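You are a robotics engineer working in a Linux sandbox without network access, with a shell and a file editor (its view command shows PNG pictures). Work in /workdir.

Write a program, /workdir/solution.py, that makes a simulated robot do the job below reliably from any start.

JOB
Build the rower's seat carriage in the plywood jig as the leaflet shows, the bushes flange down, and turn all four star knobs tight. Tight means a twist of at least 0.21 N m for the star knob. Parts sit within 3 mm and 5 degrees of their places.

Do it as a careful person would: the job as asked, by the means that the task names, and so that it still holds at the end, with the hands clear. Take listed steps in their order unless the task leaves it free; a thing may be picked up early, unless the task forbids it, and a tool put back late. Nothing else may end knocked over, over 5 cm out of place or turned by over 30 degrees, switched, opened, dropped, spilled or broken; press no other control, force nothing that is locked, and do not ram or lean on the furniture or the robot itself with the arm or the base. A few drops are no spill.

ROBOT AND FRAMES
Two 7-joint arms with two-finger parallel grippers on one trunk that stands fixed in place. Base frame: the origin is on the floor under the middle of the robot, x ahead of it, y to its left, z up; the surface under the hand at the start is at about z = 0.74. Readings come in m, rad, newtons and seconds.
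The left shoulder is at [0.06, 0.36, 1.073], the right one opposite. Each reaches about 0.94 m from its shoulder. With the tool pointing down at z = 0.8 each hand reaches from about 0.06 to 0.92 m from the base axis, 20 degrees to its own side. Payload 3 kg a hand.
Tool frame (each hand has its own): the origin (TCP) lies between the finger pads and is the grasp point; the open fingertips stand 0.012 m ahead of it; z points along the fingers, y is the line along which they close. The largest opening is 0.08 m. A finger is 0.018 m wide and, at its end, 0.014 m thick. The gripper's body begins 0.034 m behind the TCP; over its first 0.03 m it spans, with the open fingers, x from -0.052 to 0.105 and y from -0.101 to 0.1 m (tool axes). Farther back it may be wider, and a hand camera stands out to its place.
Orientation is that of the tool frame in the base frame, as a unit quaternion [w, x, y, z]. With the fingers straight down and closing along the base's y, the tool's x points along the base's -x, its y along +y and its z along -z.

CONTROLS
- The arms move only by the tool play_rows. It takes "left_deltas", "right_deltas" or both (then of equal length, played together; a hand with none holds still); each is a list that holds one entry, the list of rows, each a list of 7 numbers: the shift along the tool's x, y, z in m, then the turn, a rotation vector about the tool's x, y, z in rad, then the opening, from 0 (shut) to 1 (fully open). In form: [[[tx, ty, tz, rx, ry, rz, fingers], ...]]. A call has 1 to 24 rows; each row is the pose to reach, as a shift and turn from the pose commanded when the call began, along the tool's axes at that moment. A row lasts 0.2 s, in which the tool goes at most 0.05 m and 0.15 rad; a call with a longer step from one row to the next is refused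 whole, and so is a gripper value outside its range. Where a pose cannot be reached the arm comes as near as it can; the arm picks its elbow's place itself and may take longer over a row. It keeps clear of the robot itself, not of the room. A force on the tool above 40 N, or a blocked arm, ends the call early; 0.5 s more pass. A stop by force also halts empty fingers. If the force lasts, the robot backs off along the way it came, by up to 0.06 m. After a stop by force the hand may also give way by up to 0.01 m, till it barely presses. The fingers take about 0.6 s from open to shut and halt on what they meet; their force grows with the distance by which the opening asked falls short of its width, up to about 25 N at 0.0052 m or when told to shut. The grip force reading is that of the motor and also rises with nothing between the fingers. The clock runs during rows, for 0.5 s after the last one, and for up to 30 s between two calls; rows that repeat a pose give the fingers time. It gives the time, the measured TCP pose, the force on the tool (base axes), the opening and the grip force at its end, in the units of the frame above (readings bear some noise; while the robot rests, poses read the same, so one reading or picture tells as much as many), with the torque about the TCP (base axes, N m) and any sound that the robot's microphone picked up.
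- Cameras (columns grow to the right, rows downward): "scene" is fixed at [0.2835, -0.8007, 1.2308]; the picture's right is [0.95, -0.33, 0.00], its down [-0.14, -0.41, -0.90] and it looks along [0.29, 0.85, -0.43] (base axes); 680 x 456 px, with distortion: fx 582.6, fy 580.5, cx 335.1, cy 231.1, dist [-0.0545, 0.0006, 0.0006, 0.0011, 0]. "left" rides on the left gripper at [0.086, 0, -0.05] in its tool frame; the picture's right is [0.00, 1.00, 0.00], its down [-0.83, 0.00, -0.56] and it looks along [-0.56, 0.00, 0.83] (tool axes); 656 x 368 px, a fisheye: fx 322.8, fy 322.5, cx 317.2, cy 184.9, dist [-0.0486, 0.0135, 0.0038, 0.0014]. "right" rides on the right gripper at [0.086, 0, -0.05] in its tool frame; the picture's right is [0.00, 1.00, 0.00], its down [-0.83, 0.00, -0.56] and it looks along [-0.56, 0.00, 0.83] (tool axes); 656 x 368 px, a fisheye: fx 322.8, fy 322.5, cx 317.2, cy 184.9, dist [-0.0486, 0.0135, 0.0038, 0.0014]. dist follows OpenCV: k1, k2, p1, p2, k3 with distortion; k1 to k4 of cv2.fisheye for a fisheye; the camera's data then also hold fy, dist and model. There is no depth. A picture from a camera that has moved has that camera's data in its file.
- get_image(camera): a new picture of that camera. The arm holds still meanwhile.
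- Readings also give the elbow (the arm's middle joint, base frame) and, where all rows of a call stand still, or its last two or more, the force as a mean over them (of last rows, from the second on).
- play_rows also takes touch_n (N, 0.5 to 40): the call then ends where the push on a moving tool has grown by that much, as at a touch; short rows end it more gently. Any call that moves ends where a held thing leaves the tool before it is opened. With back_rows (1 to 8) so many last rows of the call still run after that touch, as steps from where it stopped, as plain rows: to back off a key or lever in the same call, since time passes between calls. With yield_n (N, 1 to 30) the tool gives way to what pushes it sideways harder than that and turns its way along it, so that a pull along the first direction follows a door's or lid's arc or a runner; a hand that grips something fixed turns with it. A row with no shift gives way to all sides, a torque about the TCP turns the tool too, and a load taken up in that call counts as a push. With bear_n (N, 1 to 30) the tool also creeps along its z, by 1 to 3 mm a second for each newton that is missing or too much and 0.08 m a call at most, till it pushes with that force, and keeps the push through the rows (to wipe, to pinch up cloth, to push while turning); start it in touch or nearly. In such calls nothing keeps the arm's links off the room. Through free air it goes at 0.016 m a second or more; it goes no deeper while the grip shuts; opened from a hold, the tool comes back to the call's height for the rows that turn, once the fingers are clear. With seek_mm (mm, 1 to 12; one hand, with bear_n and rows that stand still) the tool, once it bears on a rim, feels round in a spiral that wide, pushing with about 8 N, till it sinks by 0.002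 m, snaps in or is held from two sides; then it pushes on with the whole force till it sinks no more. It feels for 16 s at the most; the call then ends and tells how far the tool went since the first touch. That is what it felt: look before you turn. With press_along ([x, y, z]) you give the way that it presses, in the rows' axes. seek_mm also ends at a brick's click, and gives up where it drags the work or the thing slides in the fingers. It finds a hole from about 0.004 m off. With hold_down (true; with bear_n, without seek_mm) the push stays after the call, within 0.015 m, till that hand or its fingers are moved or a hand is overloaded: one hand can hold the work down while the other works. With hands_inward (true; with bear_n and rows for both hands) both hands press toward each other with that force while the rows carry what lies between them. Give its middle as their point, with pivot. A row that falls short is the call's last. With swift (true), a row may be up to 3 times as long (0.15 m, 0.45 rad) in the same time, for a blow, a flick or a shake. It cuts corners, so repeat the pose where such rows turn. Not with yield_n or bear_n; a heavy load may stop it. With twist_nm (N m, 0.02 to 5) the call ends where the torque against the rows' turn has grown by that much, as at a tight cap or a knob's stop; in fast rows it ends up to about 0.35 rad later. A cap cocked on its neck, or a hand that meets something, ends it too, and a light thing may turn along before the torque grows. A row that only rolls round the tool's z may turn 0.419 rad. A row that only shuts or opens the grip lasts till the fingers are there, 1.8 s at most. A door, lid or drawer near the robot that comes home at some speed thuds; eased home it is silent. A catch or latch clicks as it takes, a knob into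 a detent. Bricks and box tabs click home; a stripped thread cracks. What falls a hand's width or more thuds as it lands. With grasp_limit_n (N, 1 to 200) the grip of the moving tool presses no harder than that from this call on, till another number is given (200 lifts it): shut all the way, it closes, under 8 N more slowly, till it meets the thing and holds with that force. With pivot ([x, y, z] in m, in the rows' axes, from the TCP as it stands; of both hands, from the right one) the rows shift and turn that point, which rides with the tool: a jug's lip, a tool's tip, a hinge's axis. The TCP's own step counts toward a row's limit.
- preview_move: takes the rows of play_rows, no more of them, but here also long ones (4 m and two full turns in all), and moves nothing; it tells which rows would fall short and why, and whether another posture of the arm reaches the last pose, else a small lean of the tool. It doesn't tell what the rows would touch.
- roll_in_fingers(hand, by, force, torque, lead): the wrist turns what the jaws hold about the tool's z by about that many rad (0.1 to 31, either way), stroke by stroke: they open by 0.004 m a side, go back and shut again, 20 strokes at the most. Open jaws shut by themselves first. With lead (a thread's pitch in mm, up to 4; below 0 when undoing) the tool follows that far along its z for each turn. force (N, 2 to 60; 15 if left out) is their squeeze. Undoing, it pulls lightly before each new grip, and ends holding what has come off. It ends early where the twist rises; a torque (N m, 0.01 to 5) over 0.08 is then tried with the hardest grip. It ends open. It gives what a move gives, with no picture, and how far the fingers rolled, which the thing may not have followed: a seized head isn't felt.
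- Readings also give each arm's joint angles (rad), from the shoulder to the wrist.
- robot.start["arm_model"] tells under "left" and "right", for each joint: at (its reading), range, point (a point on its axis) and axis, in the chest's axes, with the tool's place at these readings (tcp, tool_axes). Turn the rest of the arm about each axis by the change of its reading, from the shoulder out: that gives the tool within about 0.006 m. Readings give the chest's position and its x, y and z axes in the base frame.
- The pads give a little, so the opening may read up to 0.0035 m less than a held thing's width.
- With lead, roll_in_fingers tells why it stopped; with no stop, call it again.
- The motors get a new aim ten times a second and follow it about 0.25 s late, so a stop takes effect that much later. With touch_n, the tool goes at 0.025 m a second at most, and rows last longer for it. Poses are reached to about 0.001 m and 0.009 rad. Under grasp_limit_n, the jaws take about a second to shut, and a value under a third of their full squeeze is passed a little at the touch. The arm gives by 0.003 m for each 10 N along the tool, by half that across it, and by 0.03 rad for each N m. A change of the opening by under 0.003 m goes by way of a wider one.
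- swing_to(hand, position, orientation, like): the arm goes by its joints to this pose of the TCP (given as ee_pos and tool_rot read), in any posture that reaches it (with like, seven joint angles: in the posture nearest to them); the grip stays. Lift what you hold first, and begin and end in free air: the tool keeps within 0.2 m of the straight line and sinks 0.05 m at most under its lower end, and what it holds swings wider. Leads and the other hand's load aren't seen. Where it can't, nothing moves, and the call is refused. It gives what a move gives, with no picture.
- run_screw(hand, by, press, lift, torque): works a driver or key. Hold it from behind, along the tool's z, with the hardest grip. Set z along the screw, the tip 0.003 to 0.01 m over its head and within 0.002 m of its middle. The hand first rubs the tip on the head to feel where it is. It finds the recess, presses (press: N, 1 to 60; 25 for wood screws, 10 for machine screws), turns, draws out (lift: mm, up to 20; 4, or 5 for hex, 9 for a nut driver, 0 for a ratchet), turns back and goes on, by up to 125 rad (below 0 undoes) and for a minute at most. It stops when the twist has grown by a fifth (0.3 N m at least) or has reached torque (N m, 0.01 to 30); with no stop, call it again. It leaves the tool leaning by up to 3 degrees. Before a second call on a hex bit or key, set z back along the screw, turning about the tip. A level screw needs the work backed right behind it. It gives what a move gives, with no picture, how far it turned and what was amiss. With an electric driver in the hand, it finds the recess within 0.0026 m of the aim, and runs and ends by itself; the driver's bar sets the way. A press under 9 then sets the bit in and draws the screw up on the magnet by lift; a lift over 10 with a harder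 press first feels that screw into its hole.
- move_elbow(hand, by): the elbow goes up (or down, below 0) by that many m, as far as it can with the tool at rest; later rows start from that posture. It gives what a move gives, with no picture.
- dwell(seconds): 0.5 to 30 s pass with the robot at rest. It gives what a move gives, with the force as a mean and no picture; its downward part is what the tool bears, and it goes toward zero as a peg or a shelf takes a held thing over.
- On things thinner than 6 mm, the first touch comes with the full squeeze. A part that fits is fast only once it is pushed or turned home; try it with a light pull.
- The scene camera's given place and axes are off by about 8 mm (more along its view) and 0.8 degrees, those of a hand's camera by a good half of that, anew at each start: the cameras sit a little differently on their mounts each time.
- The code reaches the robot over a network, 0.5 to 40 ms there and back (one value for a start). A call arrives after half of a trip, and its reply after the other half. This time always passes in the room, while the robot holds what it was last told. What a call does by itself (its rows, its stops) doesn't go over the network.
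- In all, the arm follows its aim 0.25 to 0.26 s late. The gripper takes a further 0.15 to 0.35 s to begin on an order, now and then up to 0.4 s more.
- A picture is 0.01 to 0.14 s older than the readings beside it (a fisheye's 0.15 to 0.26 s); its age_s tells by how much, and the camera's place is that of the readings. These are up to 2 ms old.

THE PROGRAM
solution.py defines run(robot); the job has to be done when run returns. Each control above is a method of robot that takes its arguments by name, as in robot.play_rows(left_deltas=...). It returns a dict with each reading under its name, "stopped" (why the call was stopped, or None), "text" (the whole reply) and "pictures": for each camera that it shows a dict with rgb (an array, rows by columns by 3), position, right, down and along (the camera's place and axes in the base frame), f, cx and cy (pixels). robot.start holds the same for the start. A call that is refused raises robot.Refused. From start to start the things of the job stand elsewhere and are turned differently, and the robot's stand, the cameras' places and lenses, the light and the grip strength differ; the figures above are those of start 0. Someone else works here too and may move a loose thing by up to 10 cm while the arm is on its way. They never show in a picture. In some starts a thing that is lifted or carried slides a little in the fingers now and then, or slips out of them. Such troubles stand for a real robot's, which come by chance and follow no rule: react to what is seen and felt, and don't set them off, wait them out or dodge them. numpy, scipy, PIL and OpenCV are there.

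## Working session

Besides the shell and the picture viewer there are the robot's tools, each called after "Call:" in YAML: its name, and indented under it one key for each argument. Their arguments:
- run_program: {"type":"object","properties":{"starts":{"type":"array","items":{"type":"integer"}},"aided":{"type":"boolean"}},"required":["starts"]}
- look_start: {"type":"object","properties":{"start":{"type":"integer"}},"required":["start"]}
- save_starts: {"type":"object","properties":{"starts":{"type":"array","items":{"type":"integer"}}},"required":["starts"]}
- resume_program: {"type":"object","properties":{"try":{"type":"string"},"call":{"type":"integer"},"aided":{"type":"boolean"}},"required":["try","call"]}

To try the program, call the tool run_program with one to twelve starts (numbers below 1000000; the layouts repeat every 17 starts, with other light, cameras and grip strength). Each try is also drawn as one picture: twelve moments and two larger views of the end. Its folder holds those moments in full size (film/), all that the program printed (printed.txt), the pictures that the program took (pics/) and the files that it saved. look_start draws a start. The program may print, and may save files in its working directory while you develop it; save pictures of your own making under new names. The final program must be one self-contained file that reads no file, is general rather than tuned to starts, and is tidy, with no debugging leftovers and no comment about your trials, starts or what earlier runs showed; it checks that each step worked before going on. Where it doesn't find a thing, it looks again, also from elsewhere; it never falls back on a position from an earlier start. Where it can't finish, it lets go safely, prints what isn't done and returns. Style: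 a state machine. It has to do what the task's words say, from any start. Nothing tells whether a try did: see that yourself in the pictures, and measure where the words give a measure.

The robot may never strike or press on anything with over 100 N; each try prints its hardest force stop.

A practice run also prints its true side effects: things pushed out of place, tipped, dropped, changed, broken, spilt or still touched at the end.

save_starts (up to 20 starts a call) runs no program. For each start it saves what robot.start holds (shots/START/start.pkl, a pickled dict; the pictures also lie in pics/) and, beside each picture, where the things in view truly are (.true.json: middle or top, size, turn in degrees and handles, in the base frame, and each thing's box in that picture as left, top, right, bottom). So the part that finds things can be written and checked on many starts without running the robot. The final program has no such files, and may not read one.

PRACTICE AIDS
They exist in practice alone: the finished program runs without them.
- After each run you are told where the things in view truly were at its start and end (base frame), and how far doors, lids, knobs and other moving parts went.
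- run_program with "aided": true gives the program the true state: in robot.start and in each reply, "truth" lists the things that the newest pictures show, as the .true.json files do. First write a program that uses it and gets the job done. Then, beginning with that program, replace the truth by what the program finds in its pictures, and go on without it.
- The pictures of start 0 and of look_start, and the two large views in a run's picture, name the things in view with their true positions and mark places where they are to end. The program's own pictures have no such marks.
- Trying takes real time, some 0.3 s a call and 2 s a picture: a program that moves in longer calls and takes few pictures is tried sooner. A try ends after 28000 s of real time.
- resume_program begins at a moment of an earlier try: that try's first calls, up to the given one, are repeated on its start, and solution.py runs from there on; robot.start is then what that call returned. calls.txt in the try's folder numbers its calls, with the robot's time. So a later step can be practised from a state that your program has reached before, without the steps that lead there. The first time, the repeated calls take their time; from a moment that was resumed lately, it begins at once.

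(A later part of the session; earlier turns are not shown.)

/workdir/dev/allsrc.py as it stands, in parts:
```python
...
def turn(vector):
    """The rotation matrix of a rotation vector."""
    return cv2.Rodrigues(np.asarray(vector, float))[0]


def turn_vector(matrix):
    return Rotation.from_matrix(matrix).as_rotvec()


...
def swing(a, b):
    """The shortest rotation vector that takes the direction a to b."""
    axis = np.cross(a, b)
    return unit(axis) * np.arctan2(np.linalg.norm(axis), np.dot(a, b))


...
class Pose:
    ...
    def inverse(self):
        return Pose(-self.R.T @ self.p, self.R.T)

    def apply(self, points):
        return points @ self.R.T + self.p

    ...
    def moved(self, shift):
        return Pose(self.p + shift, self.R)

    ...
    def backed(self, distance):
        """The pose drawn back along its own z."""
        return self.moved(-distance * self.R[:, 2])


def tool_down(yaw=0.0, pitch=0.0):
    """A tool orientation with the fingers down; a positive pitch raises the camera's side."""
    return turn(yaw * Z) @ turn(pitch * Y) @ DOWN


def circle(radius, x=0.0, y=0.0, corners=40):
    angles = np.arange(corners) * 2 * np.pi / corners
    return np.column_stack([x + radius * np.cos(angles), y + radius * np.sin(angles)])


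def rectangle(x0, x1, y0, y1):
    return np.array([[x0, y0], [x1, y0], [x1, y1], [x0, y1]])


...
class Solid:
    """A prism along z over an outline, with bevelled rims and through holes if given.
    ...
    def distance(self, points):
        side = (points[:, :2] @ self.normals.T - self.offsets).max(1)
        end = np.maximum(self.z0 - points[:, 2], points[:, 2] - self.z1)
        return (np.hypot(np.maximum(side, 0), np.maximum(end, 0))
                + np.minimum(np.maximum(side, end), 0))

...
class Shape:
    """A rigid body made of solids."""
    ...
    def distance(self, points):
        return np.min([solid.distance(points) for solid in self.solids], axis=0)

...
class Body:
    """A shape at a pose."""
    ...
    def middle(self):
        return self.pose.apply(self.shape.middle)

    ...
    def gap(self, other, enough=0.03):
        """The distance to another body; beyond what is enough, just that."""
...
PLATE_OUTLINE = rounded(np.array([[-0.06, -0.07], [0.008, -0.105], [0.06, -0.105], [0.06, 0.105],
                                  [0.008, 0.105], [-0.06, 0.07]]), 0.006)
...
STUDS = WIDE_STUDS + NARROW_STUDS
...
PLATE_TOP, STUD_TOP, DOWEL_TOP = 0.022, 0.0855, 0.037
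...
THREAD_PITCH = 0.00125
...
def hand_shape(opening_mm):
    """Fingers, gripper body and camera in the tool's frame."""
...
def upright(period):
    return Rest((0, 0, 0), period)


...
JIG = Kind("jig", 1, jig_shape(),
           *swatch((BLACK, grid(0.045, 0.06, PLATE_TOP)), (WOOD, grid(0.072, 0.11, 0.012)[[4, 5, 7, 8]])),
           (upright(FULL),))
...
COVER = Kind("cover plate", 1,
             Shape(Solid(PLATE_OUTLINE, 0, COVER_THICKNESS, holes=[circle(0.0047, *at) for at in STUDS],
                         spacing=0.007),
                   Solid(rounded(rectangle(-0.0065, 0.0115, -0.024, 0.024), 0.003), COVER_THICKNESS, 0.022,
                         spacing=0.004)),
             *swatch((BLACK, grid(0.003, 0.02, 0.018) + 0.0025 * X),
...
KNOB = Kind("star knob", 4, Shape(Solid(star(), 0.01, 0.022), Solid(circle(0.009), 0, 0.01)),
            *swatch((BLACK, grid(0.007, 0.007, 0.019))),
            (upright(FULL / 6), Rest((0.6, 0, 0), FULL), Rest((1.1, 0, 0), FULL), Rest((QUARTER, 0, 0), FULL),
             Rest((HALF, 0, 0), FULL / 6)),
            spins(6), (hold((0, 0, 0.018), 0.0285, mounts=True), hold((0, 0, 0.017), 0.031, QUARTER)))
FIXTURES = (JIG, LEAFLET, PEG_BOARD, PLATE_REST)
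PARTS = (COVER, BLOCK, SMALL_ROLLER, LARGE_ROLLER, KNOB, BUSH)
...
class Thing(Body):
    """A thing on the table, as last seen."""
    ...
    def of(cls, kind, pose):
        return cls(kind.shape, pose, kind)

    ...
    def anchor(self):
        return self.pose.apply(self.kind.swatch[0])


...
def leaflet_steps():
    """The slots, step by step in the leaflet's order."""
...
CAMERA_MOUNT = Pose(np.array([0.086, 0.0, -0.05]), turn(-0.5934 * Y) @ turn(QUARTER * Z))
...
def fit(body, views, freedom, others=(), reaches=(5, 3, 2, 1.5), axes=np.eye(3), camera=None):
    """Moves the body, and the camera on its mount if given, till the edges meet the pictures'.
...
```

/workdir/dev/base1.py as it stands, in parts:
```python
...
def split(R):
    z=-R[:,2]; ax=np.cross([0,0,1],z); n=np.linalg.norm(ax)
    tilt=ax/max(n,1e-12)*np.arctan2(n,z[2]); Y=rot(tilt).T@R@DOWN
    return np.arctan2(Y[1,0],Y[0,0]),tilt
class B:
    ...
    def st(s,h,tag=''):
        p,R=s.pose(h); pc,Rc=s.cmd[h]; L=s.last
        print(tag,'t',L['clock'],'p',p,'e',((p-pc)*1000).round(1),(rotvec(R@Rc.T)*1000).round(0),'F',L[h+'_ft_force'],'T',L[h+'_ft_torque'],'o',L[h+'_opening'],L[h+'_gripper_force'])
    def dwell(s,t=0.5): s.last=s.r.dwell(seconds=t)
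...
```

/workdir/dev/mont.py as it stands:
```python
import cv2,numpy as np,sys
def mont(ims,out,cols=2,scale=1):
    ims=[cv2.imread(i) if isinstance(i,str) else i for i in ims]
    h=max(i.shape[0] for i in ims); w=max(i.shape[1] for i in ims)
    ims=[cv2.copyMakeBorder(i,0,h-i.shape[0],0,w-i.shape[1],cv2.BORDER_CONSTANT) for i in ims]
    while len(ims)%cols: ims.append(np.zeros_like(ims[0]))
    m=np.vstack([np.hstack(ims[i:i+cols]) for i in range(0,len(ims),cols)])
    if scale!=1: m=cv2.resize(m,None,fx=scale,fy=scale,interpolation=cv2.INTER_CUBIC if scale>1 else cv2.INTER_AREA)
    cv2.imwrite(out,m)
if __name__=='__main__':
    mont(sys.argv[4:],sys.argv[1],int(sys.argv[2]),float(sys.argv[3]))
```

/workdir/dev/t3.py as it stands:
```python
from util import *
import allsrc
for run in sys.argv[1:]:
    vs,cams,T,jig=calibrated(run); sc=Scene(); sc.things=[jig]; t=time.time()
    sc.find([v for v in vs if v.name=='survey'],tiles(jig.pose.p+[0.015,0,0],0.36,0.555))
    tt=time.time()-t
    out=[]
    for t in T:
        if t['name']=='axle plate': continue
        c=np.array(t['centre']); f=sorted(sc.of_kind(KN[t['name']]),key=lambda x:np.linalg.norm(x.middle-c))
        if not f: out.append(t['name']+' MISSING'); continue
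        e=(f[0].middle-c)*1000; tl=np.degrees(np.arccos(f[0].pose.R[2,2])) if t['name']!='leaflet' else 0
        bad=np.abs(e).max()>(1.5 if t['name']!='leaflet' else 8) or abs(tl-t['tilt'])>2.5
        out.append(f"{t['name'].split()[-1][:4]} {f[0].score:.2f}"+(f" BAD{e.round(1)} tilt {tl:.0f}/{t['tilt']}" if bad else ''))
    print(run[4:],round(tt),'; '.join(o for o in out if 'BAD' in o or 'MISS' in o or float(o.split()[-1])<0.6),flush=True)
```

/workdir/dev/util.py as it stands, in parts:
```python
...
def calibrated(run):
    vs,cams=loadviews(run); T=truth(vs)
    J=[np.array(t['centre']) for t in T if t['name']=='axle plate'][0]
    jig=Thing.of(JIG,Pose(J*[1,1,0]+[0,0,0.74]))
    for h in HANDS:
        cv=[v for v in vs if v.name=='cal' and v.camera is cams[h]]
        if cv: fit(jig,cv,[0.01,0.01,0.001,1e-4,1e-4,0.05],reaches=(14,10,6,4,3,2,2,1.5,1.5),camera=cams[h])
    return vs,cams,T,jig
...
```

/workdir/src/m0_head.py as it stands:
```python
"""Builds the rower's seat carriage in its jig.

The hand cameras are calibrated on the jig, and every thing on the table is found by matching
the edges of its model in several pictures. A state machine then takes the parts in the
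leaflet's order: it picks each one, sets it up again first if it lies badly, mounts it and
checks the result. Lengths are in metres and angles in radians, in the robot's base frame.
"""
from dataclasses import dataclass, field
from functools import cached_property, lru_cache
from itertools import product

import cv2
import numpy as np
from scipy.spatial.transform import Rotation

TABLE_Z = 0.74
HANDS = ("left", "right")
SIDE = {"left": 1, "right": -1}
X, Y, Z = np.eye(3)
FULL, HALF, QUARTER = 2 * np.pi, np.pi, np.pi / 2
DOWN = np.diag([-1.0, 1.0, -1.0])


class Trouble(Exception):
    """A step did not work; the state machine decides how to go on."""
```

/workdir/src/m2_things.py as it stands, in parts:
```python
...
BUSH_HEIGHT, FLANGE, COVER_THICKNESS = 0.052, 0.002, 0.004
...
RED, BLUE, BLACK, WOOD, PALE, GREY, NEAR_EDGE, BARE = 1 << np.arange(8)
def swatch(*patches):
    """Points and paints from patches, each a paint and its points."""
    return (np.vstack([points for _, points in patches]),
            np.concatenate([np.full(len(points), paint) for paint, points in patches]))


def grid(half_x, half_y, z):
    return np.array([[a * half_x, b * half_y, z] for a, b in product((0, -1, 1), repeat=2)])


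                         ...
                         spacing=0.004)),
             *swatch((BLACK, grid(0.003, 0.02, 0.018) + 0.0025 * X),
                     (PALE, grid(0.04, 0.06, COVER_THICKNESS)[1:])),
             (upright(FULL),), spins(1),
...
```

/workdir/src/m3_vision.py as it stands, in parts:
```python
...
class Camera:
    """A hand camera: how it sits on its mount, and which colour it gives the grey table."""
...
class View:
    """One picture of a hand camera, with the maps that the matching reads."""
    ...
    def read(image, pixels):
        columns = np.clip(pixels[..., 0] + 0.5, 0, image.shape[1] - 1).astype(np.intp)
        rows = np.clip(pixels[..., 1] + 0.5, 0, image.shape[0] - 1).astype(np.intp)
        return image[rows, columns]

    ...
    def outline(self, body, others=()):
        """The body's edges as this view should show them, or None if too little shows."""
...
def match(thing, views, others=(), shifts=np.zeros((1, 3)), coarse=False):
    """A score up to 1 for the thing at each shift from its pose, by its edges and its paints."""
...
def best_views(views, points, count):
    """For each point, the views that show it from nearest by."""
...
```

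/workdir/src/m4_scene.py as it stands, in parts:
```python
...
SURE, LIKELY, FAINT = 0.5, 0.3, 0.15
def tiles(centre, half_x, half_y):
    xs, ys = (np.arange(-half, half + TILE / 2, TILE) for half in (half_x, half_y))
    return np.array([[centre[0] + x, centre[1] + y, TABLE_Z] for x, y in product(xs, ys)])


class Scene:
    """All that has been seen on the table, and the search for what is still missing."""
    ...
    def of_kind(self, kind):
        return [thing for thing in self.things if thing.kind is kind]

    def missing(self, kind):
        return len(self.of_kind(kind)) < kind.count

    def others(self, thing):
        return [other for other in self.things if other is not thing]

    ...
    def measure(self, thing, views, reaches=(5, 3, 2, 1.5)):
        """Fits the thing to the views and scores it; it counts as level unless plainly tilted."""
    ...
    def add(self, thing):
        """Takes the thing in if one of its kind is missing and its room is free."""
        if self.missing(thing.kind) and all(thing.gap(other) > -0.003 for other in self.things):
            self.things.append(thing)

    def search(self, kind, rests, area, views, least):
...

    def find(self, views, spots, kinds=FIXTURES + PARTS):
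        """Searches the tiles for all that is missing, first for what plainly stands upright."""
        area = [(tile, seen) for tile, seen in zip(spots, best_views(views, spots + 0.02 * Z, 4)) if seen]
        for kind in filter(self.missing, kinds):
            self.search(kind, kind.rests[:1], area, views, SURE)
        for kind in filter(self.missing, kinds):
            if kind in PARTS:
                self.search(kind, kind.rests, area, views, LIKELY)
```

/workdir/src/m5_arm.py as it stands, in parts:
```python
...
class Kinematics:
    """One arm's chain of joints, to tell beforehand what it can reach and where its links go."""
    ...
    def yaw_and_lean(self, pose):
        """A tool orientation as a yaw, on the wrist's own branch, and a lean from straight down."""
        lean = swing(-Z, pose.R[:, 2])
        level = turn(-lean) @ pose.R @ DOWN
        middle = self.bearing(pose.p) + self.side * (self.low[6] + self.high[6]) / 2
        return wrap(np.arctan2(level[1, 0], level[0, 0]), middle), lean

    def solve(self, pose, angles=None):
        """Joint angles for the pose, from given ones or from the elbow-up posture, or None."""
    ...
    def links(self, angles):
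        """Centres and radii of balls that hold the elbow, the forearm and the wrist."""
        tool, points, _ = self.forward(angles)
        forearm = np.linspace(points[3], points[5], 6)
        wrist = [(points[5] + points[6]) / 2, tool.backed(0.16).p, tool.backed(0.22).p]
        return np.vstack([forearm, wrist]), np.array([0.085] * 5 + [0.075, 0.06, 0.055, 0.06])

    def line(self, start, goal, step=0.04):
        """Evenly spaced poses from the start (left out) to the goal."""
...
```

```bash
cd /workdir; cat >> src/m5_arm.py <<'E'


class Arm:
    """One arm with its gripper and camera. Its load is the held part, posed in the tool's frame."""

    def __init__(self, robot, hand):
        self.robot, self.hand, self.reply = robot, hand, robot.start
        chest = Pose(np.array(self.reply["chest position"]), np.array(self.reply["chest axes"]).T)
        self.kinematics = Kinematics(self.reply["arm_model"][hand], chest, SIDE[hand])
        self.park = Pose(np.array([0.36, 0.36 * SIDE[hand], 1.05]), DOWN)
        self.camera = Camera()
        self.aim = self.pose
        self.asked = WIDEST
        self.load, self.load_width = None, 0.0

    @property
    def pose(self):
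        w, *xyz = self.reply[f"{self.hand}_tool_rot"]
        return Pose(np.array(self.reply[f"{self.hand}_ee_pos"]), Rotation.from_quat([*xyz, w]).as_matrix())

    @property
    def angles(self):
        return np.array(self.reply[f"{self.hand}_joint angles"])

    @property
    def opening(self):
        return self.reply[f"{self.hand}_opening"]

    @property
    def holds_load(self):
        return self.load is not None and abs(self.opening - self.load_width) < 0.0045

    def call(self, control, **arguments):
        """Runs a control, and returns why it stopped if it did."""
        try:
            self.reply = getattr(self.robot, control)(**arguments)
        except self.robot.Refused as refusal:
            raise Trouble(f"the robot refused {control}: {refusal}") from refusal
        return self.reply["stopped"] or ("out of reach" if "out of reach" in self.reply["text"] else None)

    def play(self, poses, **options):
        """Goes through the poses, and returns why it stopped short if it did."""
        for first in range(0, len(poses), 24):
            steps = [self.aim.inverse() @ pose for pose in poses[first:first + 24]]
            rows = [np.r_[step.p, turn_vector(step.R), self.asked / WIDEST].tolist() for step in steps]
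            stop = self.call("play_rows", **{f"{self.hand}_deltas": [rows]}, **options)
            self.aim = self.pose if stop else self.aim @ steps[-1]
            if self.load and not self.holds_load:
                raise Trouble(f"the {self.load.kind.name} left the fingers")
            if stop:
                return stop
        return None

    def move(self, *goals, step=0.04):
        """Goes in straight lines through free air."""
        poses = [pose for start, goal in zip((self.aim, *goals), goals)
                 for pose in self.kinematics.line(start, goal, step)]
        stop = self.play(poses)
        if stop:
            raise Trouble(f"the {self.hand} arm stopped on its way: {stop}")

    def feel(self, goal, force=4.0):
        """Goes slowly towards the goal until the tool touches something; tells whether it did."""
        return self.play(self.kinematics.line(self.aim, goal, 0.004), touch_n=force) is not None

    def seek(self):
        """Bears down on the load and feels round until it sinks in."""
        self.play([self.aim] * 4, bear_n=6, seek_mm=4, press_along=(-self.aim.R[2]).tolist())
        self.aim = self.pose

    def rest(self):
        self.call("dwell", seconds=0.5)

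    def settle(self):
        """Takes out the error with which the joints came to rest."""
        goal = self.aim
        for _ in range(3):
            self.rest()
            error = self.pose.inverse() @ goal
            if np.linalg.norm(error.p) < 0.0005 and np.linalg.norm(turn_vector(error.R)) < 0.006:
                break
            self.aim = goal @ Pose(-0.8 * error.p, turn(-0.8 * turn_vector(error.R)))
            self.move(goal)

    def open_to(self, width):
        self.load, self.asked = None, min(width, WIDEST)
        self.play([self.aim])

    def shut(self):
        self.asked = 0.0
        self.play([self.aim])

    def look(self):
        self.rest()
        picture = self.robot.get_image(camera=self.hand)["pictures"][self.hand]
        return View(picture, self.camera, self.pose.p, self.opening)
E
sed -i 's/^TABLE_Z = 0.74/TABLE_Z = 0.74\nWIDEST = 0.08/; s/from itertools import product/from itertools import islice, product/' src/m0_head.py
cat > src/m6_plan.py <<'E'
# ---------------------------------------------------------------------------------------------
# Planning

MARGINS = (0.012, 0.005, 0.002)
FINISHED_CARRIAGE = Shape(Solid(PLATE_OUTLINE, 0, 0.078, spacing=0.008),
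                          *[Solid(circle(0.016, *at, corners=12), 0.078, 0.1, spacing=0.008) for at in STUDS])


def box(x0, x1, y0, y1, z0, z1):
    return Solid(rectangle(x0, x1, *sorted((y0, y1))), z0, z1, spacing=1.0)


WALLS = Shape(box(0.43, 0.6, -0.8, 0.8, -0.1, 1), box(-0.6, 0.6, 0.625, 0.8, -0.1, 1),
              box(-0.6, 0.6, -0.63, -0.9, -0.1, 0.05))
BODY_AND_OTHER_ARM = {hand: Shape(box(-0.2, 0.14, -0.2, 0.2, 0, 1.5),
                                  box(-0.1, 0.43, -0.26 * side, -0.5 * side, 1.03, 1.5))
                      for hand, side in SIDE.items()}


@dataclass
class Pick:
    """Where an arm shuts its fingers on a thing, and how the thing then sits in the tool's frame."""
    arm: Arm
    thing: Thing
    tool: Pose
    load: Thing
    width: float
    opening: float


def hand_at(pose, opening):
    return Body(hand_shape(round(min(opening, WIDEST) * 1000)), pose)


def lowest(body):
    return body.pose.apply(body.shape.corners)[:, 2].min()


def carried(load, tool):
    return Thing.of(load.kind, tool @ load.pose)


def clear(body, obstacles, margin):
    return all(body.gap(obstacle, margin) >= margin for obstacle in obstacles)


class Planner:
    """Finds grips, places and routes that the arms can reach without touching anything."""

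    def __init__(self, scene, arms):
        self.scene, self.arms = scene, arms

    def obstacles(self, arm, without=None):
        room = [Body(WALLS, self.scene.jig.pose)] if self.scene.jig else []
        return self.scene.others(without) + room + [Body(BODY_AND_OTHER_ARM[arm.hand], Pose(np.zeros(3)))]

    def reaches(self, arm, poses, angles=None):
        """Whether the arm can go through the poses with its links clear of all that is tall."""
        tall = [body for body in self.obstacles(arm) if body.shape.radius > 0.1]
        for pose in poses:
            angles = arm.kinematics.solve(pose, angles)
            if angles is None:
                return False
            centres, radii = arm.kinematics.links(angles)
            if (centres[:, 2] - radii).min() < TABLE_Z + 0.01 \
                    or any((body.distance(centres) - radii).min() < 0.005 for body in tall):
                return False
        return True

    def route(self, arm, goal):
        """Waypoints that rise, cross at the lowest safe height and come down at the goal."""
        start, obstacles = arm.aim, self.obstacles(arm)
        opening = arm.opening if arm.load else WIDEST

        def safe(a, b, margin):
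            bodies = (body for pose in arm.kinematics.line(a, b, 0.015)
                      for body in [hand_at(pose, opening)] + ([carried(arm.load, pose)] if arm.load else []))
            return all(lowest(body) > TABLE_Z + margin and clear(body, obstacles, margin) for body in bodies)

        for by_way_of, rise in product((None, (0.5, 0.15), (0.42, 0.3)), (0, 0.02, 0.04, 0.07, 0.1, 0.15)):
            height = max(start.p[2], goal.p[2]) + rise
            stops = [pose.moved((height - pose.p[2]) * Z) for pose in (start, goal)]
            if by_way_of:
                stops[1:1] = [Pose(np.array([by_way_of[0], by_way_of[1] * SIDE[arm.hand], height]), pose.R)
                              for pose in (start, goal)]
            legs = list(zip([start, *stops], [*stops, goal]))
            if all(safe(a, b, 0.014) for a, b in legs[1:-1]) and safe(*legs[-1], 0.004) and self.reaches(
                    arm, [pose for leg in legs for pose in arm.kinematics.line(*leg)], arm.angles):
                return [b for a, b in legs if np.linalg.norm(a.p - b.p) + np.abs(a.R - b.R).max() > 1e-5]
        return None

    def vantages(self, arm, point, yaw, distance=0.23):
        """Tool poses from which the arm's camera has the point before it, the nearest to a yaw first."""
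        for away, pitch in product((0, 0.6, -0.6, 1.3, -1.3, 2.2, -2.2), (0.25, 0, -0.3, 0.6)):
            R = tool_down(yaw + away, pitch)
            pose = Pose(point - R @ CAMERA_MOUNT.apply(distance * Z), R)
            if self.reaches(arm, [pose]) and clear(hand_at(pose, WIDEST), self.obstacles(arm), 0.02):
                yield pose

    @staticmethod
    def grips(thing, for_mounting):
        """Tool poses with level jaws that take the thing without meeting its support, the most upright first."""
        kind, floor, grips = thing.kind, lowest(thing) + 0.002, []
        holds = [hold for hold in kind.holds if hold.mounts or not for_mounting]
        for symmetry, hold in product(kind.symmetries, holds):
            frame = thing.pose @ symmetry
            if abs((frame @ hold.tool).R[2, 1]) > 0.3:
                continue
            for pitch in (0,) if for_mounting else np.arange(-120, 121, 7.5) * FULL / 360:
                tool = frame @ hold.tool @ Pose(np.zeros(3), turn(pitch * Y))
                if tool.R[2, 2] < -0.5:
                    back = max(0, floor - lowest(hand_at(tool, hold.width))) / -tool.R[2, 2]
                    if back < (0.003 if for_mounting else 0.0095):
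                        grips.append((tool.backed(back), frame, hold.width))
        return sorted(grips, key=lambda grip: grip[0].R[2, 2] + 0.003 * grip[0].R[0, 0])

    def picks(self, thing, for_mounting, arms=None, extra=()):
        """The ways to pick a thing up, the roomiest first."""
        arms = sorted(arms or self.arms, key=lambda arm: np.linalg.norm(arm.park.p - thing.middle))
        grips = self.grips(thing, for_mounting)
        for margin, arm in product(MARGINS, arms):
            obstacles = [*self.obstacles(arm, thing), *extra]
            for tool, frame, width in grips:
                opening = width + 0.008 + margin
                if all(clear(hand_at(tool.backed(back), opening), obstacles, margin) for back in (0, 0.025, 0.05)) \
                        and clear(hand_at(tool, opening), [thing], 0.002) \
                        and self.reaches(arm, [tool, tool.backed(0.06), tool.moved(0.06 * Z)]):
                    yield Pick(arm, thing, tool, Thing.of(thing.kind, tool.inverse() @ frame), width, opening)

    def mounting(self, arm, load, width, slots):
        """A slot and the tool's pose with the load seated in it, or None."""
        slots = sorted(slots, key=lambda slot: -SIDE[arm.hand] * slot.place[1] - slot.place[0])
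        obstacles = self.obstacles(arm)
        for margin, slot in product(MARGINS[1:], slots):
            seats = [self.scene.jig.pose @ Pose(slot.place) @ symmetry @ load.pose.inverse()
                     for symmetry in load.kind.symmetries]
            for seat in sorted(seats, key=lambda seat: -np.trace(seat.R.T @ tool_down(-0.6 * SIDE[arm.hand]))):
                if seat.R[2, 2] < -0.97 and self.reaches(arm, [seat, seat.moved(0.09 * Z)]) \
                        and clear(hand_at(seat, width + 0.01), obstacles, margin):
                    return slot, seat
        return None

    def direct(self, thing, slots, extra=()):
        """A pick after which the same grip can mount the thing, or None."""
        hopeless = set()
        for pick in self.picks(thing, True, extra=extra):
            grip = (pick.arm, *np.round(pick.load.pose.R.ravel(), 2))
            if grip not in hopeless and self.mounting(pick.arm, pick.load, pick.width, slots):
                return pick
            hopeless.add(grip)
        return None

    def free_spots(self, near, without):
        """Spots on the bare table before the robot, away from all else, the handiest first."""
        spots = np.array([[x, y, TABLE_Z] for x, y in product(np.arange(0.42, 0.76, 0.04), np.arange(-0.4, 0.41, 0.04))])
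        room = np.min([thing.distance(spots + 0.01 * Z) for thing in self.scene.others(without)], axis=0)
        spots, room = spots[room > 0.045], room[room > 0.045]
        cost = (np.linalg.norm(spots[:, :2] - (0.52, 0), axis=1) + 0.4 * np.linalg.norm(spots - near, axis=1)
                - 4 * np.minimum(room, 0.12))
        chosen = []
        for spot in spots[cost.argsort()]:
            if all(np.linalg.norm(spot - other) > 0.06 for other in [near * (1, 1, 0) + TABLE_Z * Z, *chosen]):
                chosen.append(spot)
        return chosen[:16]

    def put_down(self, arm, load, width, up, spots, slots=None, without=None):
        """A tool pose that stands the load on a spot, or None. With slots, it must then be mountable."""
        level = Thing.of(load.kind, Pose(np.zeros(3), turn(swing(up, Z))))
        stand = level.pose.moved(-level.middle * (1, 1, 0) - lowest(level) * Z)
        if lowest(hand_at(stand @ load.pose.inverse(), width + 0.014)) < 0.0015:
            return None
        obstacles = self.obstacles(arm, without)
        carriage = [Body(FINISHED_CARRIAGE, self.scene.jig.pose)] if load.kind is KNOB else []
        for spot in spots:
            poses = [Pose(spot, turn(yaw * Z)) @ stand for yaw in np.arange(16) * FULL / 16]
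            trials = 0
            for pose in sorted(poses, key=lambda pose: -np.trace((pose @ load.pose.inverse()).R.T @ arm.aim.R)):
                tool, thing = pose @ load.pose.inverse(), Thing.of(load.kind, pose)
                if trials < 3 and clear(thing, obstacles, 0.02) \
                        and all(clear(hand_at(tool.backed(back), width + 0.014), obstacles, 0.012) for back in (0, 0.05)) \
                        and self.reaches(arm, [tool, tool.backed(0.05), tool.moved(0.1 * Z)]):
                    trials += 1
                    if slots is None or self.direct(thing, slots, carriage):
                        return tool
        return None

    def detour(self, thing, slots):
        """A pick after which the thing can be put down in a better way or place, or None."""
        spots = self.free_spots(thing.middle, thing)
        picks = list(islice(self.picks(thing, False), 150))
        for up, wanted in [(Z, slots), *[(up, None) for up in thing.kind.stands]]:
            tried = set()
            for pick in picks:
                grip = (pick.arm, *np.round(pick.load.pose.R.ravel(), 1), *np.round(pick.load.pose.p, 2))
                if grip not in tried and self.put_down(pick.arm, pick.load, pick.width, up, spots, wanted, thing):
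                    return pick
                tried.add(grip)
        return None
E
cat > src/m7_job.py <<'E'
# ---------------------------------------------------------------------------------------------
# The job

TIGHTENING_TORQUE, PROOF_TORQUE = 0.32, 0.25
MOST_TROUBLES, MOST_PICKS = 30, 60


class Job:
    """The state machine. Each state is a method that returns the next one, or None at the end."""

    def __init__(self, robot):
        self.arms = [Arm(robot, hand) for hand in HANDS]
        self.scene = Scene()
        self.planner = Planner(self.scene, self.arms)
        self.slots = leaflet_steps()
        self.arm = self.arms[0]
        self.pick = self.slot = None
        self.troubles = self.picks = self.surveys = self.misses = 0

    def run(self):
        state = self.find_jig
        while state:
            try:
                state = state()
            except Trouble as trouble:
                print(f"In {state.__name__}: {trouble}.")
                self.troubles += 1
                state = self.recover if self.troubles < MOST_TROUBLES else self.finish

    # Helpers

    def open_slots(self, kind=None):
        """The empty slots of a kind, or else of the step that is due."""
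        empty = [slot for slot in self.slots if not slot.filled]
        return [slot for slot in empty if slot.kind is (kind or empty[0].kind)]

    def travel(self, arm, goal):
        """Takes an arm to a pose, after the other one has made way."""
        if arm is not self.arm:
            self.travel(self.arm, self.arm.park)
            self.arm = arm
        route = self.planner.route(arm, goal)
        if route is None:
            raise Trouble(f"the {arm.hand} arm has no clear way to {goal.p.round(3)}")
        arm.move(*route)

    def view_of(self, arm, point, yaw=0.0, distance=0.23):
        """A list with one view of the point, or an empty one if the arm can't get there."""
        for pose in islice(self.planner.vantages(arm, point, yaw, distance), 3):
            if arm is not self.arm or self.planner.route(arm, pose):
                self.travel(arm, pose)
                return [arm.look()]
        return []

    def measure_load(self):
        """Looks how the part sits in the fingers, in case it has slid."""
        arm = self.arm
        view = arm.look()
        part = carried(arm.load, view.tool)
        fit(part, [view], [0.003, 0.0003, 0.003, 0.005, 0.08, 0.01], reaches=(12, 8, 5, 3, 2, 1.5), axes=view.tool.R)
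        seen = view.tool.inverse() @ part.pose
        TRACE('load', (seen.apply(part.shape.middle) - arm.load.middle) * 1000, turn_vector(seen.R @ arm.load.pose.R.T), match(part, [view]))
        slid = np.linalg.norm(seen.apply(part.shape.corners) - arm.load.pose.apply(part.shape.corners), axis=1).max()
        if slid > 0.002:
            arm.load.pose = seen

    # States

    def find_jig(self):
        """Looks for the jig from one place after another."""
        left, right = self.arms
        for arm in (right, left):
            arm.move(arm.park)
        for x, y in ((0.62, 0.04), (0.62, 0.16), (0.62, -0.08), (0.72, 0.04), (0.52, 0.04)):
            views = self.view_of(left, np.array([x, y, TABLE_Z]), distance=0.32)
            spots = tiles((x, y), 0.18, 0.24)
            self.scene.search(JIG, JIG.rests, [(tile, views) for tile in spots], views, LIKELY)
            if self.scene.jig:
                return self.calibrate
        raise Trouble("the jig is not to be seen")

    def calibrate(self):
        """Finds how each camera sits on its mount, and the jig's exact place, from views all round it."""
        jig = self.scene.jig
        for arm in self.arms:
            side, views = SIDE[arm.hand], []
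            for yaw, pitch, x, y in ((0, 0.3, 0, 0), (0, 0, -0.02, 0.09), (0, 0, -0.02, -0.07), (0, -0.25, 0, 0),
                                     (0.8, 0.1, -0.02, 0.02), (-0.8, 0.1, 0, 0), (-1.6, 0, 0, 0),
                                     (-1.6, 0.1, -0.09, 0), (-2.4, 0.3, 0, 0), (-3.1, 0.35, 0, 0)):
                R = tool_down(side * yaw, pitch)
                pose = Pose(jig.pose.p + (x, side * y, 0.025) - R @ CAMERA_MOUNT.apply(0.225 * Z), R)
                if self.planner.reaches(arm, [pose]):
                    self.travel(arm, pose)
                    views.append(arm.look())
            fit(jig, views, [0.01, 0.01, 0.001, 1e-4, 1e-4, 0.05], reaches=(20, 14, 10, 6, 4, 3, 2, 2, 1.5, 1.5),
                camera=arm.camera)
            TRACE('jig', jig.pose.p, turn_vector(jig.pose.R), match(jig, views))
            if match(jig, views)[0] < LIKELY:
                self.scene.things.clear()
                raise Trouble("the jig doesn't look the same from all sides")
        return self.survey

    def survey(self):
        """Looks over the whole table, each time from somewhat other places."""
        centre, views = self.scene.jig.pose.p, []
        shift = 0.03 * np.array([-(self.surveys % 2), (self.surveys + 1) % 3 - 1, 0])
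        self.surveys += 1
        for arm in sorted(self.arms, key=lambda arm: arm is not self.arm):
            for row, y in enumerate((0.09, 0.27, 0.43)):
                for x in (0.07, -0.1, -0.27)[::(-1) ** row]:
                    poses = (Pose(centre + shift + (x - back, SIDE[arm.hand] * y, 0.25), tool_down(0, pitch))
                             for pitch, back in ((0.25, 0), (0.1, 0.03), (0, 0.06), (0, 0.1)))
                    pose = next((pose for pose in poses if self.planner.reaches(arm, [pose])), None)
                    if pose:
                        self.travel(arm, pose)
                        views.append(arm.look())
        self.scene.update(views, centre + 0.015 * X, 0.36, 0.555)
        TRACE('survey', [(t.kind.name, t.middle.round(3).tolist(), round(t.score, 2)) for t in self.scene.things if t.score < 0.55 or t.pose.R[2, 2] < 0.9999], 'missing', [k.name for k in FIXTURES + PARTS if self.scene.missing(k)])
        return self.choose

    def choose(self):
        """Decides which thing to pick next."""
        if all(slot.filled for slot in self.slots) or self.picks >= MOST_PICKS:
            return self.finish
        slots = self.open_slots()
        self.pick = self.rescue() or self.next_pick(self.scene.loose(slots[0].kind), slots)
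        if self.pick:
            return self.approach
        print(f"No {slots[0].kind.name} can be picked; looking again.")
        self.misses += 1
        return self.survey if self.misses < 4 else self.finish

    def rescue(self):
        """A pick that moves a knob away while the carriage doesn't wall it in yet."""
        carriage = Body(FINISHED_CARRIAGE, self.scene.jig.pose)
        for knob in self.scene.loose(KNOB) if self.open_slots(COVER) else ():
            if carriage.gap(knob, 0.06) < 0.06 and self.planner.walled_in(knob, carriage):
                pick = self.planner.detour(knob, self.open_slots(KNOB))
                if pick:
                    return pick
        return None

    def next_pick(self, things, slots):
        """A pick that mounts one of the things, else one that sets it up again or clears its neighbourhood."""
        things = sorted(things, key=lambda thing: np.linalg.norm(thing.middle - self.arm.aim.p))
        neighbours = [other for thing in things for kind in PARTS for other in self.scene.loose(kind)
                      if other not in things and thing.gap(other, 0.08) < 0.08]
        picks = chain((self.planner.direct(thing, slots) for thing in things),
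                      (self.planner.detour(thing, self.open_slots(thing.kind)) for thing in things + neighbours))
        return next(filter(None, picks), None)

    def approach(self):
        """Looks at the chosen thing from close by, and plans again with what shows."""
        arm, thing, tool = self.pick.arm, self.pick.thing, self.pick.tool
        self.picks += 1
        yaw = arm.kinematics.yaw_and_lean(tool)[0]
        views = self.view_of(arm, thing.anchor, yaw + 0.7 * np.sign(-0.8 * SIDE[arm.hand] - yaw))
        self.travel(arm, tool.backed(0.06))
        views.append(arm.look())
        self.scene.update(views, thing.middle, 0.15, 0.15)
        if thing not in self.scene.things or thing.score < LIKELY:
            print(f"The {thing.kind.name} is no longer where it was.")
            return self.survey if self.scene.missing(thing.kind) else self.choose
        self.pick = self.planner.again(self.pick)
        return self.grasp if self.pick else self.choose

    def grasp(self):
        """Takes the thing and lifts it off the table."""
        pick, arm = self.pick, self.arm
        arm.open_to(pick.opening)
        arm.move(pick.tool.backed(0.05))
        if arm.feel(pick.tool):
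            raise Trouble(f"the hand met something on its way to the {pick.thing.kind.name}")
        arm.settle()
        error = (arm.pose.inverse() @ pick.tool).p * (1, 0, 1)
        arm.shut()
        TRACE('grasp', pick.thing.kind.name, pick.thing.middle, pick.thing.score, arm.hand, arm.kinematics.yaw_and_lean(pick.tool), error * 1000, arm.opening)
        if abs(arm.opening - pick.width) > 0.004:
            raise Trouble(f"the fingers shut to {arm.opening:.3f} m, not on the {pick.thing.kind.name}")
        self.scene.things.remove(pick.thing)
        arm.load, arm.load_width = Thing.of(pick.load.kind, pick.load.pose.moved(error)), arm.opening
        arm.move(arm.aim.moved(0.03 * Z), step=0.01)
        return self.mount

    def mount(self):
        """Carries the part to its slot and lowers it home."""
        arm, slots = self.arm, self.open_slots()
        for height in (0.022, 0.004):
            plan = arm.load.kind is slots[0].kind and self.planner.mounting(arm, arm.load, arm.load_width, slots, self.slot)
            if not plan:
                self.slot = None
                return self.set_down
            self.slot, seat = plan
            if height > 0.01:
                self.travel(arm, seat.moved((STUD_TOP - self.slot.place[2] + height) * Z))
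                self.measure_load()
        arm.move(seat.moved((STUD_TOP - self.slot.place[2] + 0.01) * Z), step=0.01)
        if arm.feel(seat.moved((self.slot.entry + 0.004) * Z)):
            raise Trouble(f"the {arm.load.kind.name} met something above its place")
        arm.settle()
        arm.feel(seat.moved(-0.004 * Z))
        TRACE('felt', (arm.pose.p - seat.p) * 1000)
        if arm.load.kind is KNOB or arm.pose.p[2] - seat.p[2] > 0.0015:
            arm.seek()
            TRACE('sought', (arm.pose.p - seat.p) * 1000)
        if arm.load.kind is KNOB:
            if abs(arm.pose.p[2] - seat.p[2] - 0.005) > 0.003:
                raise Trouble("the knob doesn't sit on its stud")
            return self.tighten
        if arm.pose.p[2] - seat.p[2] > 0.003:
            raise Trouble(f"the {arm.load.kind.name} doesn't go home")
        arm.open_to(arm.load_width + 0.01)
        return self.inspect

    def tighten(self):
        """Screws the knob down, and proves it tight with a twist."""
        arm, rolled = self.arm, 0.0
        arm.load = None
        for _ in range(5):
            arm.call("roll_in_fingers", hand=arm.hand, by=31, force=15, torque=TIGHTENING_TORQUE, lead=THREAD_PITCH * 1000)
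            TRACE('roll', arm.pose.p, [l for l in arm.reply['text'].split('\n') if l.startswith(('fingers', 'str', 'stop'))])
            arm.aim, arm.asked = arm.pose, arm.opening
            if "twist" in arm.reply["text"]:
                break
        before = arm.pose
        arm.shut()
        stop = arm.play([arm.aim @ Pose(np.zeros(3), turn(0.02 * i * Z)) for i in range(1, 16)], twist_nm=PROOF_TORQUE)
        TRACE('proof', stop, turn_vector(before.R.T @ arm.pose.R), arm.reply[arm.hand + '_ft_torque'], arm.opening)
        arm.open_to(0.04)
        if not stop:
            raise Trouble("the knob doesn't get tight")
        return self.inspect

    def inspect(self):
        """Draws back from the slot and looks whether the part sits in it."""
        arm, slot = self.arm, self.slot
        arm.move(arm.aim.moved((self.scene.jig.pose.p[2] + 0.13 - arm.aim.p[2]) * Z), step=0.015)
        arm.open_to(WIDEST)
        views = [arm.look()]
        part = self.scene.at_slot(slot, views)
        TRACE('inspect', slot.kind.name, (part.pose.p - self.scene.jig.pose.apply(slot.place)) * 1000, part.score)
        self.slot = None
        if part.score < FAINT:
            print(f"The {slot.kind.name} is not in its place.")
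            return self.survey
        slot.filled = part.mounted = abs(part.pose.p[2] - self.scene.jig.pose.apply(slot.place)[2]) < 0.003
        self.scene.things.append(part)
        return self.choose

    def set_down(self):
        """Stands the held part on a free spot, as fit for mounting as the grip allows."""
        arm, kind = self.arm, self.arm.load.kind
        self.measure_load()
        spots = self.planner.free_spots(arm.aim.p, None)
        tools = (self.planner.put_down(arm, arm.load, arm.load_width, up, spots, slots)
                 for up, slots in [(Z, self.open_slots(kind)), *[(up, None) for up in kind.stands]])
        tool = next(filter(None, tools), None) or self.pick.tool
        TRACE('set down', kind.name, tool.p, arm.kinematics.yaw_and_lean(tool))
        self.travel(arm, tool.moved(0.03 * Z))
        arm.feel(tool.moved(-0.012 * Z), 3)
        TRACE('touched', (arm.pose.p - tool.p) * 1000)
        self.scene.things.append(carried(arm.load, arm.pose))
        arm.open_to(arm.load_width + 0.014)
        arm.move(arm.aim.backed(0.05), step=0.01)
        arm.open_to(WIDEST)
        self.scene.update([arm.look()], self.scene.things[-1].middle, 0.06, 0.06)
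        return self.choose

    def recover(self):
        """Gets the hand clear after a trouble, and takes up the work from what it finds."""
        arm = self.arm
        if not self.scene.jig:
            return self.find_jig
        if not arm.holds_load:
            arm.open_to(max(arm.opening, arm.load_width) + 0.008)
        arm.feel(arm.aim.moved(max(0.0, TABLE_Z + 0.16 - arm.aim.p[2]) * Z), 15)
        if arm.load:
            self.slot = None
            return self.set_down
        arm.open_to(WIDEST)
        return self.inspect if self.slot else self.survey

    def finish(self):
        """Takes the hands away and reports."""
        self.travel(self.arm, self.arm.park)
        undone = [slot.kind.name for slot in self.slots if not slot.filled]
        print("Not mounted: " + ", ".join(undone) + "." if undone else "The seat carriage is built.")


def run(robot):
    Job(robot).run()
E
sed -i 's/from itertools import islice, product/from itertools import chain, islice, product/' src/m0_head.py
python3 - <<'E'
s=open('/workdir/src/m4_scene.py').read()
s=s.replace("import time\nDEBUG=True\n","")
s=s.replace('''    def others(self, thing):''','''    def loose(self, kind):
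        return [thing for thing in self.of_kind(kind) if not thing.mounted]

    @property
    def jig(self):
        return next(iter(self.of_kind(JIG)), None)

    def others(self, thing):''')
s+='''
    def update(self, views, centre, half_x, half_y):
        """Measures the loose things in an area anew, and searches it for those that are gone."""
        doubtful = []
        for thing in list(self.things):
            inside = np.all(np.abs(thing.middle - centre)[:2] < (half_x + 0.03, half_y + 0.03))
            if inside and thing.kind is not JIG and not thing.mounted and self.shown(thing, views):
                self.measure(thing, views)
                if thing.score < SURE:
                    self.things.remove(thing)
                    doubtful.append(thing)
        self.find(views, tiles(centre, half_x, half_y), doubtful)

    def shown(self, thing, views):
        outlines = [view.outline(thing, self.others(thing)) for view in best_views(views, thing.anchor[None], 6)[0]]
        return sum(outline.share ** 2 for outline in outlines if outline) > 0.6

    def at_slot(self, slot, views):
        """What best fits the views as a part on the slot's stud or dowels, at any height."""
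        place = self.jig.pose @ Pose(slot.place)
        shifts = np.outer(np.arange(-0.002, slot.entry, 0.001), Z)
        parts = []
        for yaw in np.arange(0, FULL / 6, 0.15) if slot.kind is KNOB else (0,):
            part = Thing.of(slot.kind, place @ Pose(np.zeros(3), turn(yaw * Z)))
            part.pose = part.pose.moved(shifts[match(part, views, self.things, shifts).argmax()])
            fit(part, views, [0.0003, 0.0003, 0.002, 1e-5, 1e-5, 0.1], self.things)
            part.score = match(part, views, self.things)[0]
            parts.append(part)
        return max(parts, key=lambda part: part.score)
'''
s=s.replace('''    def find(self, views, spots, kinds=FIXTURES + PARTS):
        """Searches the tiles for all that is missing, first for what plainly stands upright."""''','''    def find(self, views, spots, doubtful):
        """Searches the tiles for all that is missing, first for what plainly stands upright."""''')
s=s.replace('''        for kind in filter(self.missing, kinds):
            self.search(kind, kind.rests[:1], area, views, SURE)
        for kind in filter(self.missing, kinds):
            if kind in PARTS:
                self.search(kind, kind.rests, area, views, LIKELY)
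''','''        for kind in filter(self.missing, FIXTURES + PARTS):
            self.search(kind, kind.rests[:1], area, views, SURE)
        for thing in doubtful:
            if thing.score > LIKELY:
                self.add(thing)
        for kind in filter(self.missing, PARTS):
            self.search(kind, kind.rests, area, views, LIKELY)
        for thing in doubtful:
            if FAINT < thing.score <= LIKELY:
                self.add(thing)
''')
open('/workdir/src/m4_scene.py','w').write(s)
s=open('/workdir/src/m6_plan.py').read()
s=s.replace('''    def mounting(self, arm, load, width, slots):
        """A slot and the tool's pose with the load seated in it, or None."""
        slots = sorted(slots, key=lambda slot: -SIDE[arm.hand] * slot.place[1] - slot.place[0])''','''    def again(self, pick):
        """The same pick on the thing as it is now known, or None if that no longer works."""
        def change(tool):
            return np.linalg.norm(tool.p - pick.tool.p) + 0.1 * np.linalg.norm(turn_vector(tool.R.T @ pick.tool.R))

        grips = sorted(self.grips(pick.thing, pick.for_mounting), key=lambda grip: change(grip[0]))
        grips = [grip for grip in grips[:1] if change(grip[0]) < 0.03]
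        return next(self.workable(pick.thing, grips, [pick.arm], pick.for_mounting), None)

    def walled_in(self, thing, wall):
        return not any(clear(hand_at(tool, width + 0.016), [wall], 0.008) for tool, _, width in self.grips(thing, True))

    def mounting(self, arm, load, width, slots, favourite=None):
        """A slot and the tool's pose with the load seated in it, or None."""
        slots = sorted(slots, key=lambda slot: (slot is not favourite, -SIDE[arm.hand] * slot.place[1] - slot.place[0]))''')
s=s.replace('''    def picks(self, thing, for_mounting, arms=None, extra=()):
        """The ways to pick a thing up, the roomiest first."""
        arms = sorted(arms or self.arms, key=lambda arm: np.linalg.norm(arm.park.p - thing.middle))
        grips = self.grips(thing, for_mounting)
''','''    def picks(self, thing, for_mounting, extra=()):
        arms = sorted(self.arms, key=lambda arm: np.linalg.norm(arm.park.p - thing.middle))
        return self.workable(thing, self.grips(thing, for_mounting), arms, for_mounting, extra)

    def workable(self, thing, grips, arms, for_mounting, extra=()):
        """The picks that the arms can make of some grips, the roomiest first."""
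''')
s=s.replace("tool.inverse() @ frame), width, opening)","tool.inverse() @ frame), width, opening,\n                               for_mounting)").replace("    opening: float\n","    opening: float\n    for_mounting: bool\n")
open('/workdir/src/m6_plan.py','w').write(s)
E
cat > dev/trace.py <<'E'
import time,pickle
np.set_printoptions(precision=4,suppress=True,linewidth=200)
_T0=time.time(); _LOG=[]; _STATE={}
def TRACE(*a):
    def f(x):
        if isinstance(x,np.ndarray): return str(np.round(x,1 if np.abs(x).max()>3 else 3))
        if isinstance(x,float): return f'{x:.4g}'
        if isinstance(x,tuple): return '('+' '.join(map(f,x))+')'
        return str(x)
    print(f'[{time.time()-_T0:4.0f} v{len(_LOG)}]',*map(f,a),flush=True)
_look=Arm.look
def _look2(self):
    self.rest()
    r=self.robot.get_image(camera=self.hand); d=dict(r['pictures'][self.hand]); p=self.pose
    import inspect
    d.update(name=inspect.stack()[1].function,cam=self.hand,tool=(p.p,p.R),opening=self.opening,truth=r.get('truth'),err=(self.camera.error.p,self.camera.error.R),
             load=(self.load.kind.name,self.load.pose.p,self.load.pose.R) if self.load else None,q=self.angles,
             things=[(t.kind.name,t.pose.p,t.pose.R,t.mounted,t.score) for t in _STATE['job'].scene.things])
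    _LOG.append(d)
    return View(r['pictures'][self.hand],self.camera,p.p,self.opening)
Arm.look=_look2
def run(robot):
    job=_STATE['job']=Job(robot)
    try: job.run()
    finally:
        TRACE('end',job.arm.reply['clock'],'troubles',job.troubles,'picks',job.picks)
        pickle.dump(_LOG,open('log.pkl','wb'))
E
echo 'def TRACE(*a): print(*a)' >> dev/util.py; cat dev/o1.txt dev/o2.txt | grep start
```

```text
start1 73 plate rest MISSING
start2 67 plate rest MISSING
start5 201 bush 0.57; bush 0.48; plate rest MISSING
start8 66 bush 0.52
start9 67 plate rest MISSING
start10 62 bush 0.59; plate rest MISSING
start11 62 knob 0.73 BAD[-1.6 -0.4 -0. ] tilt 0/0; plate rest MISSING
start12 66 plate rest MISSING
start13 55 bush 0.55; plate rest MISSING
start15 71 plate rest MISSING
```

```bash
cd /workdir/dev; pkill -f t3.py; export OMP_NUM_THREADS=1 OPENBLAS_NUM_THREADS=1; python3 - <<'E'
s=open('t3.py').read()
s=s.replace("sc.find([v for v in vs if v.name=='survey'],tiles(jig.pose.p+[0.015,0,0],0.36,0.555))","sc.update([v for v in vs if v.name=='survey'],jig.pose.p+[0.015,0,0],0.36,0.555)\n    pickle.dump([(x.kind.name,x.pose.p,x.pose.R) for x in sc.things],open('scene_%s.pkl'%run.split('start')[1],'wb'))").replace("import allsrc\n","").replace("np.arccos(f[0].pose.R[2,2])","np.arccos(min(1,f[0].pose.R[2,2]))")
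open('t3.py','w').write(s)
E
cat > t4.py <<'E'
from util import *
import cProfile,pstats
vs,cams,T,jig=calibrated('009_start9'); sc=Scene(); sc.things=[jig]
o=Scene.search
def s2(self,kind,rests,*a):
    t=time.time(); o(self,kind,rests,*a); print(kind.name,len(rests),round(time.time()-t,1))
Scene.search=s2
cProfile.run("sc.update([v for v in vs if v.name=='survey'],jig.pose.p+[0.015,0,0],0.36,0.555)",'p.out'); pstats.Stats('p.out').sort_stats('tottime').print_stats(10)
E
python3 t4.py | grep -v '^$' | cut -c1-120
```

```text
leaflet 1 2.1
peg board 1 2.0
plate rest 1 2.8
cover plate 1 15.3
seat block 1 0.8
small roller 1 0.7
large roller 1 2.9
star knob 1 2.8
bush 1 3.3
Mon Dec 21 18:40:23 2026    p.out
         12148014 function calls (12111392 primitive calls) in 32.631 seconds
   Ordered by: internal time
   List reduced from 235 to 10 due to restriction <10>
   ncalls  tottime  percall  cumtime  percall filename:lineno(function)
    73608    3.330    0.000    6.518    0.000 allsrc:171(hides)
    60069    2.982    0.000    4.624    0.000 allsrc:519(project)
   358664    2.940    0.000    2.940    0.000 {method 'reduce' of 'numpy.ufunc' objects}
   116351    2.287    0.000    4.181    0.000 allsrc:532(read)
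    21409    1.382    0.000   17.040    0.001 allsrc:595(outline)
    21409    1.074    0.000    6.746    0.000 allsrc:201(edges_seen)
    96638    0.967    0.000    0.967    0.000 allsrc:73(local)
   311594    0.959    0.000    0.959    0.000 allsrc:70(apply)
```

```bash
cd /workdir; python3 - <<'E'
s=open('src/m2_things.py').read()
s=s.replace('''*swatch((BLACK, grid(0.003, 0.02, 0.018) + 0.0025 * X),
                     (PALE, grid(0.04, 0.06, COVER_THICKNESS)[1:])),''','''*swatch((BLACK | NEAR_EDGE, grid(0.004, 0.02, 0.02) + 0.0025 * X),
                     (GREY, grid(0.04, 0.06, COVER_THICKNESS)[1:])),''')
open('src/m2_things.py','w').write(s)
E
cd dev; sed -i '1i import os; os.environ["OMP_NUM_THREADS"]="1"; os.environ["OPENBLAS_NUM_THREADS"]="1"' util.py; echo 'cv2.setNumThreads(1)' >> util.py
(python3 t3.py 008_start{1,2,5,7} 009_start{0,3,4,6} > o1.txt 2>&1 &) ; python3 t3.py 009_start{8,9,10,11,12,13,15,16} > o2.txt 2>&1; sleep 45; cat o1.txt o2.txt
```

```text
start1 24 plate rest MISSING
start2 23 plate rest MISSING
start5 66 bush 0.57; bush 0.48; plate rest MISSING
start7 51 bush 0.58 BAD[0.3 2.  1.1] tilt 95/94; plate rest MISSING
start0 20 
start3 22 
start4 22 plate rest MISSING
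start8 23 bush 0.52
start9 24 plate rest MISSING
start10 28 bush 0.59; plate rest MISSING
start11 20 knob 0.73 BAD[-1.6 -0.4 -0. ] tilt 0/0; plate rest MISSING
start12 17 plate rest MISSING
start13 19 bush 0.55; plate rest MISSING
start15 21 plate rest MISSING
start16 54 bush 0.45
```

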